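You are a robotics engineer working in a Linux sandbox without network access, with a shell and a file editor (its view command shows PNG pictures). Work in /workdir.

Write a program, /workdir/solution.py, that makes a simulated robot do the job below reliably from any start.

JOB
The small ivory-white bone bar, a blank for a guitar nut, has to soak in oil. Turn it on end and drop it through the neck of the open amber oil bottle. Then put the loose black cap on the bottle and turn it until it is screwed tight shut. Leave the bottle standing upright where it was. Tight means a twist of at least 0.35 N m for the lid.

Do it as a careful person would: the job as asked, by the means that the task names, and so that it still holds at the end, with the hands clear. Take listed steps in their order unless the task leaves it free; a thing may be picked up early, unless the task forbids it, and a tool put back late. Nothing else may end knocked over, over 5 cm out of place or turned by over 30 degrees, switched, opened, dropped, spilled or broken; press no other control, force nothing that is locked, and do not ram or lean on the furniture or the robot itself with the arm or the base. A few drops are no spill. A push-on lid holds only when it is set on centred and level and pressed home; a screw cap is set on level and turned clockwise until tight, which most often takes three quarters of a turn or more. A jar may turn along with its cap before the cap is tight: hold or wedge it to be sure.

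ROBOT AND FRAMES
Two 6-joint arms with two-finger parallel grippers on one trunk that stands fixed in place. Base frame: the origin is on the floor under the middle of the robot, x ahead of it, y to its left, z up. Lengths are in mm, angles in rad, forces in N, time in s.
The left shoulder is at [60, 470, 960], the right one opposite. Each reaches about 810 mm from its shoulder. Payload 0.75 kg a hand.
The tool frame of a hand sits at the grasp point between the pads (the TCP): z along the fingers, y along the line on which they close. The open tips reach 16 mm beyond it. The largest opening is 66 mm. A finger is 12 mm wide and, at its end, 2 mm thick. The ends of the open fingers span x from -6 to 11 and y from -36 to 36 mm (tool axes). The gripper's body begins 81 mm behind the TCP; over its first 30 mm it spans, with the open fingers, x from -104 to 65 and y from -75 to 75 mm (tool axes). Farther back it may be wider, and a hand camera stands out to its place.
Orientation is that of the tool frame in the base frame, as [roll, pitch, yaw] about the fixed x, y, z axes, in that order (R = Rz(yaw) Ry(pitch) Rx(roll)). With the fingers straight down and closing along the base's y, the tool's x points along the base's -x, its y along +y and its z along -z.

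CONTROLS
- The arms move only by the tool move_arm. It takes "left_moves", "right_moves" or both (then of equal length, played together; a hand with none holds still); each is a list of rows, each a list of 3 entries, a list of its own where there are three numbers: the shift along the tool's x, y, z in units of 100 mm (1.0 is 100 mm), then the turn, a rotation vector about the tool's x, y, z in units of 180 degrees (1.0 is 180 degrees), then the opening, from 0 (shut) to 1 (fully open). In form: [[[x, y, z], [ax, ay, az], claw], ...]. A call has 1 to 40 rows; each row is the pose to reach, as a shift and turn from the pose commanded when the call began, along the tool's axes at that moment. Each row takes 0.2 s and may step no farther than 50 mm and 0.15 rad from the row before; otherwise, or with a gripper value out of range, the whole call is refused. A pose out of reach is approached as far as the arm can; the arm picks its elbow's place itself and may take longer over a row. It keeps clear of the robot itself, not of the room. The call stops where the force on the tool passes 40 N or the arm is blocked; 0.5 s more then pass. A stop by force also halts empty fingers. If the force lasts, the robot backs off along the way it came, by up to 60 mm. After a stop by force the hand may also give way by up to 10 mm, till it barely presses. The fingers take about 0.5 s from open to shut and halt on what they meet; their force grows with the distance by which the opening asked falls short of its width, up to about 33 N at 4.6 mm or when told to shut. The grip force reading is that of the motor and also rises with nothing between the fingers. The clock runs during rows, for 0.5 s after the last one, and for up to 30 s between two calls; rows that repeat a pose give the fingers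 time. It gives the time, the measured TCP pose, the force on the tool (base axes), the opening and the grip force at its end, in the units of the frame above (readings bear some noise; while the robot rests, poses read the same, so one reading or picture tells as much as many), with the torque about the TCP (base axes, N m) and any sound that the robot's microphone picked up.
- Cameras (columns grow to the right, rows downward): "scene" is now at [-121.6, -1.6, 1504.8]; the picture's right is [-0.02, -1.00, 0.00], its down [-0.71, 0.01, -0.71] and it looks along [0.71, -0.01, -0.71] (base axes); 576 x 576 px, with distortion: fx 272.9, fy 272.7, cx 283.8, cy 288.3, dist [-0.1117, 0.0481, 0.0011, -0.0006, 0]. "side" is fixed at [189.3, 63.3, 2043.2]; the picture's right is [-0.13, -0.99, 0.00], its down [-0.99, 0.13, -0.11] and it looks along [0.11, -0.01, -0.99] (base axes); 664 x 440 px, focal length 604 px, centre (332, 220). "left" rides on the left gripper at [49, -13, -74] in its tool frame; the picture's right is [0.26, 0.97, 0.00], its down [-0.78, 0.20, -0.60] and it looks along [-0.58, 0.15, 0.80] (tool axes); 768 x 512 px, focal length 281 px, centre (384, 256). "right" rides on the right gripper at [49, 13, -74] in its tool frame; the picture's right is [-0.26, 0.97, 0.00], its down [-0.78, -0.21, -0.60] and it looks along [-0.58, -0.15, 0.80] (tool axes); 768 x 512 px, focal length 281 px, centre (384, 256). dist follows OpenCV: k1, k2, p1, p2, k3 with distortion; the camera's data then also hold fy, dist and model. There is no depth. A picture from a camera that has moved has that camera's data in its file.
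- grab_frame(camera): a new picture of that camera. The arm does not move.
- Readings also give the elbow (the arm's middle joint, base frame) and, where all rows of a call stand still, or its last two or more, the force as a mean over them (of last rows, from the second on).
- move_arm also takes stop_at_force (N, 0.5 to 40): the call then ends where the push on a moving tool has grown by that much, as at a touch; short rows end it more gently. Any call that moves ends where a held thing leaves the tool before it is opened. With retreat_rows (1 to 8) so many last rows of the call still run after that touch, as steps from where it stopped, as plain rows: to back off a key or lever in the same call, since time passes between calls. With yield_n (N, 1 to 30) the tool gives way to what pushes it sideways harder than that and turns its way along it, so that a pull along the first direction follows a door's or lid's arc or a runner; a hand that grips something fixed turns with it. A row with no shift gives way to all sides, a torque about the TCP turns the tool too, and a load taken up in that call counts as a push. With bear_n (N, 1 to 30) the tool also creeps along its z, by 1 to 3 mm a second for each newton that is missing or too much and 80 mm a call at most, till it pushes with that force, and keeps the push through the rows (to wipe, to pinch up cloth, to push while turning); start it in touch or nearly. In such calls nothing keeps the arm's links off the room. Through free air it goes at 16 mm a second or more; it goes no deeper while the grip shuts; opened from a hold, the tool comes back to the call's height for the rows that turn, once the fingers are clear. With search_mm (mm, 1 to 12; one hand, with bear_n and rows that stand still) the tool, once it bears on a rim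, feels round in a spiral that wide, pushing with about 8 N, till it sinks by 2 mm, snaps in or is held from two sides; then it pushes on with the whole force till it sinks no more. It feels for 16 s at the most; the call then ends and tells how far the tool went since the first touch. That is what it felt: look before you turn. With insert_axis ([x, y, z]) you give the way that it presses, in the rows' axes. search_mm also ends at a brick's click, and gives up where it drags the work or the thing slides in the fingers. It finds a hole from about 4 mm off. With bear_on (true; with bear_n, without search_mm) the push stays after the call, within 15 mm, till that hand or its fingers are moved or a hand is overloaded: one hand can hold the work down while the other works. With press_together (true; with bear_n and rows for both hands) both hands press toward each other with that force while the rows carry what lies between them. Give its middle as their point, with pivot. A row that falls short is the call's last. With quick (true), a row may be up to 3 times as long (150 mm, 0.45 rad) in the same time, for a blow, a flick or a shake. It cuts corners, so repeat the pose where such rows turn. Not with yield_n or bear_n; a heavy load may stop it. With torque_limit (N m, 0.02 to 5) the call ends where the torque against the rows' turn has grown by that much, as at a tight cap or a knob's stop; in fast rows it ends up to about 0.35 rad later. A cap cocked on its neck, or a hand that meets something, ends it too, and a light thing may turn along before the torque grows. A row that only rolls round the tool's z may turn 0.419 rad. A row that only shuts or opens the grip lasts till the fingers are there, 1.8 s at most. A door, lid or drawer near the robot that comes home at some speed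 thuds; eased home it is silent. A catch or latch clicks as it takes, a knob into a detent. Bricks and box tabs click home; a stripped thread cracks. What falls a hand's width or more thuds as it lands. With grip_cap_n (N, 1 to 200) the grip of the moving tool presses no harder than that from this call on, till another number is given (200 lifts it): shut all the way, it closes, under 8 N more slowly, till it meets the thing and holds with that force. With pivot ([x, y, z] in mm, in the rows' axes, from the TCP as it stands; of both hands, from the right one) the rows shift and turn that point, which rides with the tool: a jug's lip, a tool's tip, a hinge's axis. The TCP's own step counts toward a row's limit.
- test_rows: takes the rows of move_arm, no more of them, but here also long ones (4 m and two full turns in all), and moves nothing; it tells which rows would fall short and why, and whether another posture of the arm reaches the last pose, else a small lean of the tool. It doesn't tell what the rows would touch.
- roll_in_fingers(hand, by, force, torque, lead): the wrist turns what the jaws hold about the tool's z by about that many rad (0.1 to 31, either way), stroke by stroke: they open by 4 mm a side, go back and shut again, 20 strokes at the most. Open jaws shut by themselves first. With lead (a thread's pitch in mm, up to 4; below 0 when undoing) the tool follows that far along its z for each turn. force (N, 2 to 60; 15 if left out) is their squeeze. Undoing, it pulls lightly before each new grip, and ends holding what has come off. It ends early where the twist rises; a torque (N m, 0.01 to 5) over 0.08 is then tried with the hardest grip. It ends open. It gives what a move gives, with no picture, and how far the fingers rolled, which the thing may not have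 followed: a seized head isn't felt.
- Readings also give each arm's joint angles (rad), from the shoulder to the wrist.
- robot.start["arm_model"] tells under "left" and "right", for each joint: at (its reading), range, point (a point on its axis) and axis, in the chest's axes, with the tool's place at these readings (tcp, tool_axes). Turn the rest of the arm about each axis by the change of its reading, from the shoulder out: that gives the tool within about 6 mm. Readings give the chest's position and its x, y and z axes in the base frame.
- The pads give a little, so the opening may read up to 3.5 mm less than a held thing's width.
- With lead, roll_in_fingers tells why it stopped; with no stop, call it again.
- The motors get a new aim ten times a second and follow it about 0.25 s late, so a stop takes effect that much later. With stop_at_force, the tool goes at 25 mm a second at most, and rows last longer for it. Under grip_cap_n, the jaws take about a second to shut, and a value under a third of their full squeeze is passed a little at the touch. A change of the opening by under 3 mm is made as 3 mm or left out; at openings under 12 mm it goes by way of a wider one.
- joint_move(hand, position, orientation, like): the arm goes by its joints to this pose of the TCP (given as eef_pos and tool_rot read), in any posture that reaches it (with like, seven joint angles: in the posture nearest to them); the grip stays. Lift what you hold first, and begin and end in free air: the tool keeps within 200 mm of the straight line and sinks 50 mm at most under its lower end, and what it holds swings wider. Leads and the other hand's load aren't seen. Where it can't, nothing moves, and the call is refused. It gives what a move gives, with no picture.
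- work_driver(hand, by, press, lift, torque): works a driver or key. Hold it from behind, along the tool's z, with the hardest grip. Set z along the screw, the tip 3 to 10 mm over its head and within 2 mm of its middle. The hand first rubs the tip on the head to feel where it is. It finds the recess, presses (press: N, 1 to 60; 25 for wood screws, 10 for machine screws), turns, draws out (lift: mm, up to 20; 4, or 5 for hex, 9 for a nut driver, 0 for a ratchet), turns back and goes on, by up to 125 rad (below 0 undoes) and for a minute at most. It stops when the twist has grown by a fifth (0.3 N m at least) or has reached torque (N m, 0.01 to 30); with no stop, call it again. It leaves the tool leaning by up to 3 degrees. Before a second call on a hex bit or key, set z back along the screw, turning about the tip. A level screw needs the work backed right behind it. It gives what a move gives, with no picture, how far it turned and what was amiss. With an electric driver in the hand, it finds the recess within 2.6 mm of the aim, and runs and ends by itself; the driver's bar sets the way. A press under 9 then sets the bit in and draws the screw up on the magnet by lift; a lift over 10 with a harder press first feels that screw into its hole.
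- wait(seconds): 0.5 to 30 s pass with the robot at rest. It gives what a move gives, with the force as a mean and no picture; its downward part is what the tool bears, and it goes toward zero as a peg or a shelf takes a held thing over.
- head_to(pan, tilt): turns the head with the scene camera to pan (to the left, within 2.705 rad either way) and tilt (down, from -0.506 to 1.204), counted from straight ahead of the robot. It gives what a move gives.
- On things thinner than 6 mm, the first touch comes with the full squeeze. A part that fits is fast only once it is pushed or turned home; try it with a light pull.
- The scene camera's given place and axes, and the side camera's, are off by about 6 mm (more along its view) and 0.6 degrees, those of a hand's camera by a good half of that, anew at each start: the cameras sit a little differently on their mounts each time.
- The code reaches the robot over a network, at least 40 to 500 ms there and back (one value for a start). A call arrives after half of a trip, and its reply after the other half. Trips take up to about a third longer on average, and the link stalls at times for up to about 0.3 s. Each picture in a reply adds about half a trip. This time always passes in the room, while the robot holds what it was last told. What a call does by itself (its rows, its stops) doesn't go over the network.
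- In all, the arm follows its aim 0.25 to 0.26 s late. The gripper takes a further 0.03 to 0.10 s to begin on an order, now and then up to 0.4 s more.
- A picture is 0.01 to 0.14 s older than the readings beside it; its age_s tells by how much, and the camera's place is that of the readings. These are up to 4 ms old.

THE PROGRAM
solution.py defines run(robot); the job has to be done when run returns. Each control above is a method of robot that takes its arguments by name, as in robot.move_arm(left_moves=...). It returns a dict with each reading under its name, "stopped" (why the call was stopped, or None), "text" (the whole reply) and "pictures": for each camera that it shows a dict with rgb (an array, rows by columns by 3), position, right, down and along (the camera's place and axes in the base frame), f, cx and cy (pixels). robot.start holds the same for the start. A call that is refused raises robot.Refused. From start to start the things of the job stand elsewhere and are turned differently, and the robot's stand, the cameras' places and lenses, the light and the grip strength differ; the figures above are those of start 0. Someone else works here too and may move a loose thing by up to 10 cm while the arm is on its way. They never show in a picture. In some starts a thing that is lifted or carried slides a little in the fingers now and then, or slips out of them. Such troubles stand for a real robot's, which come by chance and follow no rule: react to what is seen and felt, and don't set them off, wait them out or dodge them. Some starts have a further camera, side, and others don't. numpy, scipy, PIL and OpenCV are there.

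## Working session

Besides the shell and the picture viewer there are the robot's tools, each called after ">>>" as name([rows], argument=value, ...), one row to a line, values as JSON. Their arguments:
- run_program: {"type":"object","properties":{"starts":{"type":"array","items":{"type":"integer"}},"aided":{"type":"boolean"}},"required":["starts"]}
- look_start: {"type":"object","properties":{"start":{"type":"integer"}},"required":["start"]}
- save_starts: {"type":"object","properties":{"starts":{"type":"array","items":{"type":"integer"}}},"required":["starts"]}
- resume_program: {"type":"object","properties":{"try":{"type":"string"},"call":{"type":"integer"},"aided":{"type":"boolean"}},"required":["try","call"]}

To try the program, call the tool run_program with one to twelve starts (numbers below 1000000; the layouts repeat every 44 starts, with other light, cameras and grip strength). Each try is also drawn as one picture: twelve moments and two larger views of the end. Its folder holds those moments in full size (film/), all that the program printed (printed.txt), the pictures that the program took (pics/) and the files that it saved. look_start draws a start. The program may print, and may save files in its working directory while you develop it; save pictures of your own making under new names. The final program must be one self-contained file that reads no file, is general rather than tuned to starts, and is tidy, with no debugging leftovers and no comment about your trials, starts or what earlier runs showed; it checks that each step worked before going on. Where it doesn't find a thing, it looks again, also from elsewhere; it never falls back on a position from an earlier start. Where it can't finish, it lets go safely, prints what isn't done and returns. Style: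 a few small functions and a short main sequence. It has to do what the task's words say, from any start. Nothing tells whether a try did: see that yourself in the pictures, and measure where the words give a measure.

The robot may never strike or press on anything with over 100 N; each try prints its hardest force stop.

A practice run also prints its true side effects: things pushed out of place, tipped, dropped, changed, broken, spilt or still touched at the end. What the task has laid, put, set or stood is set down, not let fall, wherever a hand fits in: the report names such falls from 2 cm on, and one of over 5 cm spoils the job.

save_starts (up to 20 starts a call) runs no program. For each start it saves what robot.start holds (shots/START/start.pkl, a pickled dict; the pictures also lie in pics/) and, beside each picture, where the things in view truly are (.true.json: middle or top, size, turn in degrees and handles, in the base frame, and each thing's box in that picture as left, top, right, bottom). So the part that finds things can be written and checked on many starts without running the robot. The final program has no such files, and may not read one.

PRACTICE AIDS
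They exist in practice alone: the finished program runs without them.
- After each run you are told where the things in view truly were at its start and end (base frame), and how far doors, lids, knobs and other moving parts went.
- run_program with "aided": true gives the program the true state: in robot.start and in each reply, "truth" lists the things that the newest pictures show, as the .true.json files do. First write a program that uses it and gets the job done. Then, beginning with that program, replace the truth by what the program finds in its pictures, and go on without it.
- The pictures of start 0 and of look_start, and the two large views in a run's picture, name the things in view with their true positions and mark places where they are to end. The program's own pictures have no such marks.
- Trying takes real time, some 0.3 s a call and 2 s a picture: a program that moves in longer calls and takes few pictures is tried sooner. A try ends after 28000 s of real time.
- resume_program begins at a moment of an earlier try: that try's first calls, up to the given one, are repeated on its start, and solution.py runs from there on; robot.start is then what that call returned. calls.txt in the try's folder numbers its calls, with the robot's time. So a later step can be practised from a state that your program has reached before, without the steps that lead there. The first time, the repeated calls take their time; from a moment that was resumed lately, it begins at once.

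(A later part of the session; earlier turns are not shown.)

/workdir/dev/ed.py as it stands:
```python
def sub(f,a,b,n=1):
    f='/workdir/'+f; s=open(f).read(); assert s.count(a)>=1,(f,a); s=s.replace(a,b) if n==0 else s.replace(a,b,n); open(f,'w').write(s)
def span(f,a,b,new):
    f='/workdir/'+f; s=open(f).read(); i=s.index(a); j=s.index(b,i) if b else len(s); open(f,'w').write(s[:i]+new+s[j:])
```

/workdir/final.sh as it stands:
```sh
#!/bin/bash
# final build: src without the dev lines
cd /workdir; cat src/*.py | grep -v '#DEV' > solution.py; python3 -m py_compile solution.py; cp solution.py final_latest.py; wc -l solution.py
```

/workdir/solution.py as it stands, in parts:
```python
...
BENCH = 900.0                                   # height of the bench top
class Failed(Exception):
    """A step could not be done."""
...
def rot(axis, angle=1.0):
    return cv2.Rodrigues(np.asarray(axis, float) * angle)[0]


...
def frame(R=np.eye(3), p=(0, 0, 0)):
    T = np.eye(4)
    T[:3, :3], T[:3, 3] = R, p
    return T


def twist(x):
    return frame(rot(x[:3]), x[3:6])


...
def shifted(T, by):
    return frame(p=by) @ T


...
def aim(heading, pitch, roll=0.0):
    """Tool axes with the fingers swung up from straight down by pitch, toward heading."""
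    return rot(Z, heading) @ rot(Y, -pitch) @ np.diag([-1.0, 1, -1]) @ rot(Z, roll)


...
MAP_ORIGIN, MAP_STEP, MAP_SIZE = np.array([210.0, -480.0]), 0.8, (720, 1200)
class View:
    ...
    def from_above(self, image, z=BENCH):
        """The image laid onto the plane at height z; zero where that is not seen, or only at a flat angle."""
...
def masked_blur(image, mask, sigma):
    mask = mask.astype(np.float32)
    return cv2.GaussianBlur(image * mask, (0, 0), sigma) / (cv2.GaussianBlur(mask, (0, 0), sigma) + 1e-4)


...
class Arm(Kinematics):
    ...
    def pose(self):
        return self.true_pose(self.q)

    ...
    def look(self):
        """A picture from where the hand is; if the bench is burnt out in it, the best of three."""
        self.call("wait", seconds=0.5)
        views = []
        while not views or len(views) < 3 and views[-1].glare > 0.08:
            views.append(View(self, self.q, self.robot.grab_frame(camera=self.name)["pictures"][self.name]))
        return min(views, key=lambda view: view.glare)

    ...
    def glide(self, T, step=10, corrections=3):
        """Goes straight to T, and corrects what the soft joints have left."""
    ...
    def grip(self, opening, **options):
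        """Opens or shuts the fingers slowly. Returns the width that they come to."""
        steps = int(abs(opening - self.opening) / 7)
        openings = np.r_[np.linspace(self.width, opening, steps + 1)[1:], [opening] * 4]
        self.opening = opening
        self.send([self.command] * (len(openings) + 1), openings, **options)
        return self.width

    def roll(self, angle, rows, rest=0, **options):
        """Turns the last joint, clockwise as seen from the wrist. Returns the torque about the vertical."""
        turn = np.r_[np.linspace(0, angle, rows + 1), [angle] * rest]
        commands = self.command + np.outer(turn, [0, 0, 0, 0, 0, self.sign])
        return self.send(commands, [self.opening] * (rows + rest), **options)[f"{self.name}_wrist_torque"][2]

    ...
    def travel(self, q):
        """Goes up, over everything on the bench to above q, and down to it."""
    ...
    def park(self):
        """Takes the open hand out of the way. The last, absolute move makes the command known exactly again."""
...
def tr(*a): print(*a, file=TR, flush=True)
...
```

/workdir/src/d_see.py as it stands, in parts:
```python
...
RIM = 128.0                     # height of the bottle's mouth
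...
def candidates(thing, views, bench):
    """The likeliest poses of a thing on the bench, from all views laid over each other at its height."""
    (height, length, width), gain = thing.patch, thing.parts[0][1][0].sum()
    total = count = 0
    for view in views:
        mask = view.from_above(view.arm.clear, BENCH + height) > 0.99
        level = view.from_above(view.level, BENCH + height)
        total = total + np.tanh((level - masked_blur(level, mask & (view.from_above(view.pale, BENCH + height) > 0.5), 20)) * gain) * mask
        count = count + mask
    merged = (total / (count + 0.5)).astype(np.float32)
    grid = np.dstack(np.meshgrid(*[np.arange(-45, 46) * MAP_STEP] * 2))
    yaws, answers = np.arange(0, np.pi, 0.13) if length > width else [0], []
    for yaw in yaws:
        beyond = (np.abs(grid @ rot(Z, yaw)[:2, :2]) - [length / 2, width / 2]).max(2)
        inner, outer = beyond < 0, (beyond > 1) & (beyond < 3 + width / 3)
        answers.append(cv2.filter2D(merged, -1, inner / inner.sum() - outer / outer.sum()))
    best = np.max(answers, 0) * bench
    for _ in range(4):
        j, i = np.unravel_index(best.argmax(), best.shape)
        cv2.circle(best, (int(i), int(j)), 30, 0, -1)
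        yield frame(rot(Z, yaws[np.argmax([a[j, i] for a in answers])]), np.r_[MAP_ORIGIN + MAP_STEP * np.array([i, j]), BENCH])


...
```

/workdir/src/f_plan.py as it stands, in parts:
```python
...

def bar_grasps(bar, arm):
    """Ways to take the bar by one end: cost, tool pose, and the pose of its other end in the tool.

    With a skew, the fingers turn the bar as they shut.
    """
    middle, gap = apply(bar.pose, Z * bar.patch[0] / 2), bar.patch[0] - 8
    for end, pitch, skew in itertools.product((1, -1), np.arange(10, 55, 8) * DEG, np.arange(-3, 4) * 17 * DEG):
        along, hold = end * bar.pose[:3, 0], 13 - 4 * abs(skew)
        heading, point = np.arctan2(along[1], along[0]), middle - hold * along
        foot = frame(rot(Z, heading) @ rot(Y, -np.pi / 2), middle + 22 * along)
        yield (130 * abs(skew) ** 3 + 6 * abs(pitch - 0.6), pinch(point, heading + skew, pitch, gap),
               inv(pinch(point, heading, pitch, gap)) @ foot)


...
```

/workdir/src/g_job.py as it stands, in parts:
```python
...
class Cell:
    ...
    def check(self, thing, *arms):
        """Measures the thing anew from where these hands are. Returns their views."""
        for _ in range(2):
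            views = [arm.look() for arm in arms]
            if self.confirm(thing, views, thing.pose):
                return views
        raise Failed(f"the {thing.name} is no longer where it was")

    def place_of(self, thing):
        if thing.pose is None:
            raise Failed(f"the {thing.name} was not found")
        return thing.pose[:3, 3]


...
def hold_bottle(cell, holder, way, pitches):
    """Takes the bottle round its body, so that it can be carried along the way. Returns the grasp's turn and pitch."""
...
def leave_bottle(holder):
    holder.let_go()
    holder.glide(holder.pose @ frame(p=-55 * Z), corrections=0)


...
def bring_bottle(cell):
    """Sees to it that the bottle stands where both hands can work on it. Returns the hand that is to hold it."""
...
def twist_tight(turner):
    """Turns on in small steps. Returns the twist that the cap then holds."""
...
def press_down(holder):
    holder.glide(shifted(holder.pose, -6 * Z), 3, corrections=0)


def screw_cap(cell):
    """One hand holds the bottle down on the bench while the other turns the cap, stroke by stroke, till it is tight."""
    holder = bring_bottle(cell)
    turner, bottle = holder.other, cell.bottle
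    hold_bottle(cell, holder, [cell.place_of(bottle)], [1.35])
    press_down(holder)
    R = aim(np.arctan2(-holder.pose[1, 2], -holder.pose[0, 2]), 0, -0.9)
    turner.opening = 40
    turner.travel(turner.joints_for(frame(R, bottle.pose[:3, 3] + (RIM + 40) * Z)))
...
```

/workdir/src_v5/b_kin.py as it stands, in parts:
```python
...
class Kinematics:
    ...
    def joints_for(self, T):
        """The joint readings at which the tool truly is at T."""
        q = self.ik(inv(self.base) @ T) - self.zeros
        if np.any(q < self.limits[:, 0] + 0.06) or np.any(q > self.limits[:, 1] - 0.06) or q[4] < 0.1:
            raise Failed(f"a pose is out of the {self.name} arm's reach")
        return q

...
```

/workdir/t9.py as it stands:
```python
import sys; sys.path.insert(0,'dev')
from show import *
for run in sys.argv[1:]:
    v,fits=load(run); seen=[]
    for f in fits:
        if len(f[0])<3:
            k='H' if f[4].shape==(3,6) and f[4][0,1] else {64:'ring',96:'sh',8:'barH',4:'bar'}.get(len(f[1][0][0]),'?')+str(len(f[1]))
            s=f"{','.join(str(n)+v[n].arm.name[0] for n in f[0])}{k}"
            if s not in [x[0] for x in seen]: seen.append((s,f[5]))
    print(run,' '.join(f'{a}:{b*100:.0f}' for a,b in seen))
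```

```bash
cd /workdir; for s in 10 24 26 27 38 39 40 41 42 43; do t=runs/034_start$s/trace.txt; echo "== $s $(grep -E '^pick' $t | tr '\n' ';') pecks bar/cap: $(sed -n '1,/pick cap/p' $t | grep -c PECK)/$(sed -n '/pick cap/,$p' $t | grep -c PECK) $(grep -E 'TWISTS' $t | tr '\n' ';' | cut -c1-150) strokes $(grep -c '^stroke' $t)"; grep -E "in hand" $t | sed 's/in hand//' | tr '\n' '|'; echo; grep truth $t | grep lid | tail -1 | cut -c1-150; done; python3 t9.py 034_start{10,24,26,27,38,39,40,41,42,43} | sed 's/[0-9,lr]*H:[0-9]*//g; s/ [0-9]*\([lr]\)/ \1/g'
```

```text
== 10 pick bar left pitch 42;pick bar left pitch 34;pick cap right pitch 48; pecks bar/cap: 1/3 TWISTS [0, 0.52, 0.62] [-0.23, 0.12, -0.35]; strokes 3
 [-11.8   6.9] 9d 0.31| [18.5  7.9] -50d 0.62| [-23.5  16.3] 53d 0.44| [-0.1 -1.2] -1d 0.75| [-0. -0.] -0d 0.76| [0.2 0.6] -0d 0.77|
   truth #285 blank [584.0, -108.0, 926.0] y115.0 t90 bottle [585.0, -110.0, 964.0] y153.0 t0 lid [585.0, -110.0, 1024.0] y24.0 t0
== 24 pick bar left pitch 34;pick cap left pitch 24; pecks bar/cap: 1/1 TWISTS [0, 0.54, 0.59] [-0.33, 0.2, -0.31]; strokes 4
 [-1.   3.8] 3d 0.86| [0.  0.3] 0d 0.81| [ 0.9 -0. ] 2d 0.75|
   truth #266 blank [625.0, 123.0, 926.0] y-14.0 t67 bottle [617.0, 122.0, 964.0] y92.0 t0 lid [617.0, 122.0, 1024.0] y-59.0 t0
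== 26 pick bar right pitch 34;pick cap right pitch 8; pecks bar/cap: 1/5 TWISTS [0, 0.51, 0.55] [0.24, 0.1, -0.24]; strokes 4
 [-1.9  0.1] 2d 0.70| [-2.3 -1.6] 6d 0.59| [0.6 1.1] -1d 0.68| [-1.3  1.2] 5d 0.63|
   truth #301 blank [489.0, -23.0, 925.0] y82.0 t90 bottle [493.0, -31.0, 964.0] y47.0 t0 lid [493.0, -31.0, 1024.0] y-113.0 t0
== 27 pick bar left pitch 34;pick cap right pitch 40; pecks bar/cap: 2/1 TWISTS [0, 0.5, 0.62] [-0.01, 0.27, -0.54]; strokes 4
 [-5.6  2.2] 5d 0.80| [0.8 1.1] -0d 0.74| [ 0.3 -0.4] 0d 0.79|
   truth #287 blank [521.0, 76.0, 926.0] y18.0 t90 bottle [525.0, 74.0, 964.0] y169.0 t0 lid [525.0, 74.0, 1024.0] y-99.0 t0
== 38 pick bar left pitch 10;pick cap right pitch 24; pecks bar/cap: 1/6 TWISTS [0, 0.35, 0.43, 0.48, 0.5, 0.55] [0.08, 0.1, -0.47]; strokes 3
 [-3.4  2.1] 3d 0.75| [ 0.2 -1.7] 1d 0.63| [ 2.5 -1.9] -2d 0.87| [0.  0.6] -0d 0.86|
   truth #300 blank [392.0, 87.0, 925.0] y58.0 t90 bottle [399.0, 93.0, 964.0] y-64.0 t0 lid [399.0, 93.0, 1024.0] y-21.0 t0
== 39 pick bar left pitch 42;pick cap left pitch 48; pecks bar/cap: 1/1 TWISTS [0, 0.48, 0.55] [-0.32, 0.13, -0.32]; strokes 4
 [-1.3 -4.6] -0d 0.75| [-0.3  6.1] 2d 0.82| [ 0.8 -0.2] -1d 0.74|
   truth #281 blank [435.0, 57.0, 926.0] y56.0 t90 bottle [436.0, 57.0, 964.0] y19.0 t0 lid [436.0, 57.0, 1024.0] y-63.0 t0
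== 40 pick bar right pitch 34;pick cap right pitch 40; pecks bar/cap: 1/1 TWISTS [0, 0.5, 0.6] [0.21, 0.17, -0.29]; strokes 3
 [ 2.4 -1.4] -1d 0.83| [ 0.3 -0.1] 1d 0.78| [-0.5 -0.3] 2d 0.70|
   truth #302 blank [344.0, -59.0, 926.0] y-79.0 t90 bottle [347.0, -60.0, 964.0] y22.0 t0 lid [347.0, -60.0, 1024.0] y-174.0 t0
== 41 pick bar left pitch 34;pick bar left pitch 42;pick cap right pitch 40; pecks bar/cap: 1/1 TWISTS [0, 0.49, 0.62] [0.37, 0.12, -0.25]; strokes 4
 [-0.8  0.6] 0d 0.82| [-0.6  0.7] 1d 0.73| [ 1.  -0.5] 1d 0.83|
   truth #333 blank [555.0, 120.0, 925.0] y-98.0 t90 bottle [556.0, 129.0, 964.0] y86.0 t0 lid [556.0, 129.0, 1024.0] y-74.0 t0
== 42 pick bar left pitch 34;pick cap right pitch 40; pecks bar/cap: 1/1 TWISTS [0, 0.17, 0.3, 0.41, 0.46, 0.37, 0.44, 0.53, 0.6] [0.33, 0.04, -0.23]; strokes 3
 [0.1 0.7] -0d 0.85| [ 0.2 -2.4] 1d 0.67| [ 0.5 -0.7] 1d 0.80|
   truth #281 blank [536.0, 128.0, 926.0] y19.0 t90 bottle [536.0, 126.0, 964.0] y127.0 t0 lid [536.0, 126.0, 1024.0] y15.0 t0
== 43 pick bar right pitch 42;pick bar right pitch 42;pick cap right pitch 8; pecks bar/cap: 1/1 TWISTS [0, 0.4, 0.42, 0.46, 0.54, 0.58] [0.19, 0.05, -0.36]; strokes 3
 [-9.   3.6] 6d 0.68| [-2.  -1.9] 7d 0.58| [-0.8 -0.6] 2d 0.72|
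   truth #328 blank [295.0, 4.0, 926.0] y143.0 t90 bottle [296.0, 5.0, 964.0] y89.0 t0 lid [296.0, 5.0, 1024.0] y-8.0 t0
034_start10 rring2:68 rsh1:60 lbar1:93 rring2:87  rbarH1:31 lbar1:97 rring2:87  rbarH1:75  rbarH1:76 rring1:97 l,175rring2:81  r,194lring2:89 rring2:95 rsh1:75 lring2:87 rring2:89 rsh1:72 rring2:95
034_start24 lring2:88 lsh1:56 lbar1:99 rring2:87  rbarH1:86  rbarH1:81 rring2:73 rsh1:85 lring1:88 r,124lring2:92  l,135rring2:95 rring2:97 rsh1:73 lring2:84 rring2:96 rsh1:74 rring2:96 lring2:69 lsh1:67 lring2:81
034_start26 lring2:86 lsh1:91 rbar1:98 lring2:94  lbarH1:70  lbarH1:59 rring1:94 l,177rring2:94  l,191rring2:94  r,205lring2:93 lring2:98 lsh1:86 rring2:71 lring2:91 lsh1:86 lring2:93
034_start27 lring2:88 lsh1:72 lbar1:99 rring2:91  rbarH1:80  rbarH1:74 rring1:90 l,178rring2:96  r,187lring2:94 lring2:64 lsh1:72 rring2:71 lring2:60 lsh1:70 lring2:96
034_start38 lring2:70 lsh1:71 lbar1:96 rring2:87  rbarH1:75  rbarH1:63 rring1:90 l,175rring2:93  l,190rring2:93  r,207lring2:96 lring2:83 lsh1:61 rring2:65 lring2:79 lsh1:57 lring2:94
034_start39 rring2:66 rsh1:73 lbar1:95 rring2:80  rbarH1:75  rbarH1:82 lring1:76 r,172lring2:97  l,183rring2:87 rring2:86 rsh1:66 lring2:82 rring2:78 rsh1:79 rring2:85
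034_start40 lring2:75 lsh1:69 rbar1:99 lring2:86  lbarH1:83  lbarH1:78 lring2:83 lsh1:78 rring1:93 l,201rring2:94  r,210lring2:77 lring2:95 lsh1:68 rring2:71 lring2:89 lsh1:64 lring2:93
034_start41 lring2:74 lsh1:74 lbar1:2 lbar1:1 lbar1:94 rring2:86  rbarH1:82  rbarH1:73 rring1:83 l,225rring2:96  r,236lring2:97 lring2:56 lsh1:73 rring2:72 lring2:55 lsh1:76 lring2:91
034_start42 lring2:75 lsh1:74 lbar1:98 rring2:93  rbarH1:85  rbarH1:67 rring1:90 l,173rring2:92  r,182lring2:88 lring2:70 lsh1:63 rring2:78 lring2:61 lsh1:68 lring2:92
034_start43 lring2:90 lsh1:72 rbar1:6 rbar1:5 rbar1:93 lring2:94  lbarH1:68  lbarH1:58 rring1:93 l,224rring2:94  r,235lring2:91 lring2:99 lsh1:65 rring2:74 lring2:96 lsh1:67 lring2:96
```

```bash
cd /workdir && cp -r src src_v6 && ./final.sh && python3 - <<'EOF'
import ast,re
s=open('solution.py').read(); t=ast.parse(s)
defs=set()
for n in ast.walk(t):
    if isinstance(n,(ast.FunctionDef,ast.ClassDef)): defs.add(n.name)
    elif isinstance(n,ast.Name) and isinstance(n.ctx,ast.Store): defs.add(n.id)
    elif isinstance(n,ast.Attribute) and isinstance(n.ctx,ast.Store): defs.add(n.attr)
    elif isinstance(n,(ast.Import,ast.ImportFrom)): defs|={a.asname or a.name for a in n.names}
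used={n.id for n in ast.walk(t) if isinstance(n,ast.Name) and isinstance(n.ctx,ast.Load)}|{n.attr for n in ast.walk(t) if isinstance(n,ast.Attribute) and isinstance(n.ctx,ast.Load)}
print('unused',sorted(defs-used))
for f in ast.walk(t):
    if isinstance(f,ast.FunctionDef):
        u={n.id for n in ast.walk(f) if isinstance(n,ast.Name)}
        x=[a.arg for a in f.args.args if a.arg not in u and a.arg!='self']
        if x: print('unused arg',f.name,x)
        if f.end_lineno-f.lineno>24: print('long',f.name,f.end_lineno-f.lineno+1)
print([ (i+1,len(l)) for i,l in enumerate(s.split('\n')) if len(l)>124])
print(re.findall(r'.*(?:open\(|truth|pickle|DEV|start \d|trial).*',s))
EOF
grep -n -B2 -A1 "^# -----" solution.py | head -60
```

```text
1015 solution.py
unused ['_', 'run']
unused arg bar_grasps ['arm']
long screw_cap 32
[(362, 138), (375, 128)]
['    """Closed-form model of an arm, and the errors (base, joint zeros, camera mount) between readings and truth."""']
23-
24-
25:# ---------------------------------------------------------------- geometry
26-
--
72-        x -= sigma * np.linalg.solve(Jw @ J + np.eye(len(x)), Jw @ r + x / sigma)
73-    return x
74:# ---------------------------------------------------------------- one arm
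75-
--
140-
141-
142:# ---------------------------------------------------------------- pictures
143-
--
192-
193-
194:# ---------------------------------------------------------------- calibration
195-
--
250-
251-
252:# ---------------------------------------------------------------- things
253-
--
382-
383-
384:# ---------------------------------------------------------------- moving an arm
385-
--
531-
532-
533:# ---------------------------------------------------------------- choosing poses
534-
--
620-
621-
622:# ---------------------------------------------------------------- the two arms and the bench
623-
--
719-
720-
721:# ---------------------------------------------------------------- the bottle
722-
--
816-
817-
818:# ---------------------------------------------------------------- the bar and the cap
819-
--
975-
976-
977:# ---------------------------------------------------------------- the job
978-
```

```bash
cd /workdir && python3 - <<'EOF'
import sys; sys.path.insert(0,'dev')
from ed import *
sub('src/b_kin.py',"# ---------------------------------------------------------------- one arm","\n\n# ---------------------------------------------------------------- one arm")
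d='src/d_see.py'
sub(d,"""        level = view.from_above(view.level, BENCH + height)
        total = total + np.tanh((level - masked_blur(level, mask & (view.from_above(view.pale, BENCH + height) > 0.5), 20)) * gain) * mask
""","""        level, pale = (view.from_above(image, BENCH + height) for image in (view.level, view.pale))
        total = total + np.tanh((level - masked_blur(level, mask & (pale > 0.5), 20)) * gain) * mask
""")
sub(d,"""        yield frame(rot(Z, yaws[np.argmax([a[j, i] for a in answers])]), np.r_[MAP_ORIGIN + MAP_STEP * np.array([i, j]), BENCH])
""","""        yaw = yaws[np.argmax([answer[j, i] for answer in answers])]
        yield frame(rot(Z, yaw), np.r_[MAP_ORIGIN + MAP_STEP * np.array([i, j]), BENCH])
""")
sub('src/f_plan.py',"def bar_grasps(bar, arm):","def bar_grasps(bar, _arm):")
g='src/g_job.py'
span(g,"def screw_cap(cell):","# ---------------------------------------------------------------- the job",'''def turn_cap(turner, holder):
    """Turns the cap stroke by stroke. Once a stroke has met resistance, the next grip tries the full twist."""
    start, stiff = turner.q[5], False
    for _ in range(10):
        if not 24 < turner.grip(0) < 29:
            raise Failed("the cap is not between the fingers")
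        if stiff and twist_tight(turner) > 0.45:
            return
        try:
            turner.roll(1.8 - turner.sign * (turner.q[5] - start), 18, torque_limit=0.3)
            stiff = False
        except Failed:
            stiff = True
            press_down(holder)
        tr('stroke', turner.sign * (turner.q[5] - start), turner.pose[:3, 3], holder.pose[:3, 3])  #DEV
        turner.grip(40)
        turner.roll(turner.sign * (start - turner.command[5]), 10)
    raise Failed("the cap does not get tight")


def screw_cap(cell):
    """One hand holds the bottle down on the bench while the other turns the cap till it is tight."""
    holder = bring_bottle(cell)
    turner, bottle = holder.other, cell.bottle
    hold_bottle(cell, holder, [cell.place_of(bottle)], [1.35])
    press_down(holder)
    R = aim(np.arctan2(-holder.pose[1, 2], -holder.pose[0, 2]), 0, -0.9)
    turner.opening = 40
    turner.travel(turner.joints_for(frame(R, bottle.pose[:3, 3] + (RIM + 40) * Z)))
    cell.check(bottle, turner)
    turner.glide(frame(R, bottle.pose[:3, 3] + (RIM + 8) * Z), 5)
    turn_cap(turner, holder)
    turner.grip(40)
    turner.look()  #DEV
    turner.glide(shifted(turner.pose, 40 * Z), corrections=0)
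    turner.park()
    leave_bottle(holder)
    holder.park()


''')
EOF
./final.sh && diff <(cat src_v6/*.py | grep -v '#DEV') solution.py | grep -c '^[<>]'; python3 -c "
import random; random.seed(7); L=random.sample(range(44),24); print([l+44*random.randrange(20,20000) for l in L], L)"; cp -r src src_v7
```

```text
1022 solution.py
43
[841432, 90077, 832945, 845111, 572796, 72370, 319622, 68047, 803480, 192884, 418409, 605178, 208829, 780461, 170706, 824026, 445639, 808660, 261465, 149453, 839389, 824446, 271779, 537795] [20, 9, 25, 3, 4, 34, 6, 23, 40, 32, 13, 2, 5, 33, 30, 38, 7, 28, 17, 29, 1, 18, 35, 27]
```

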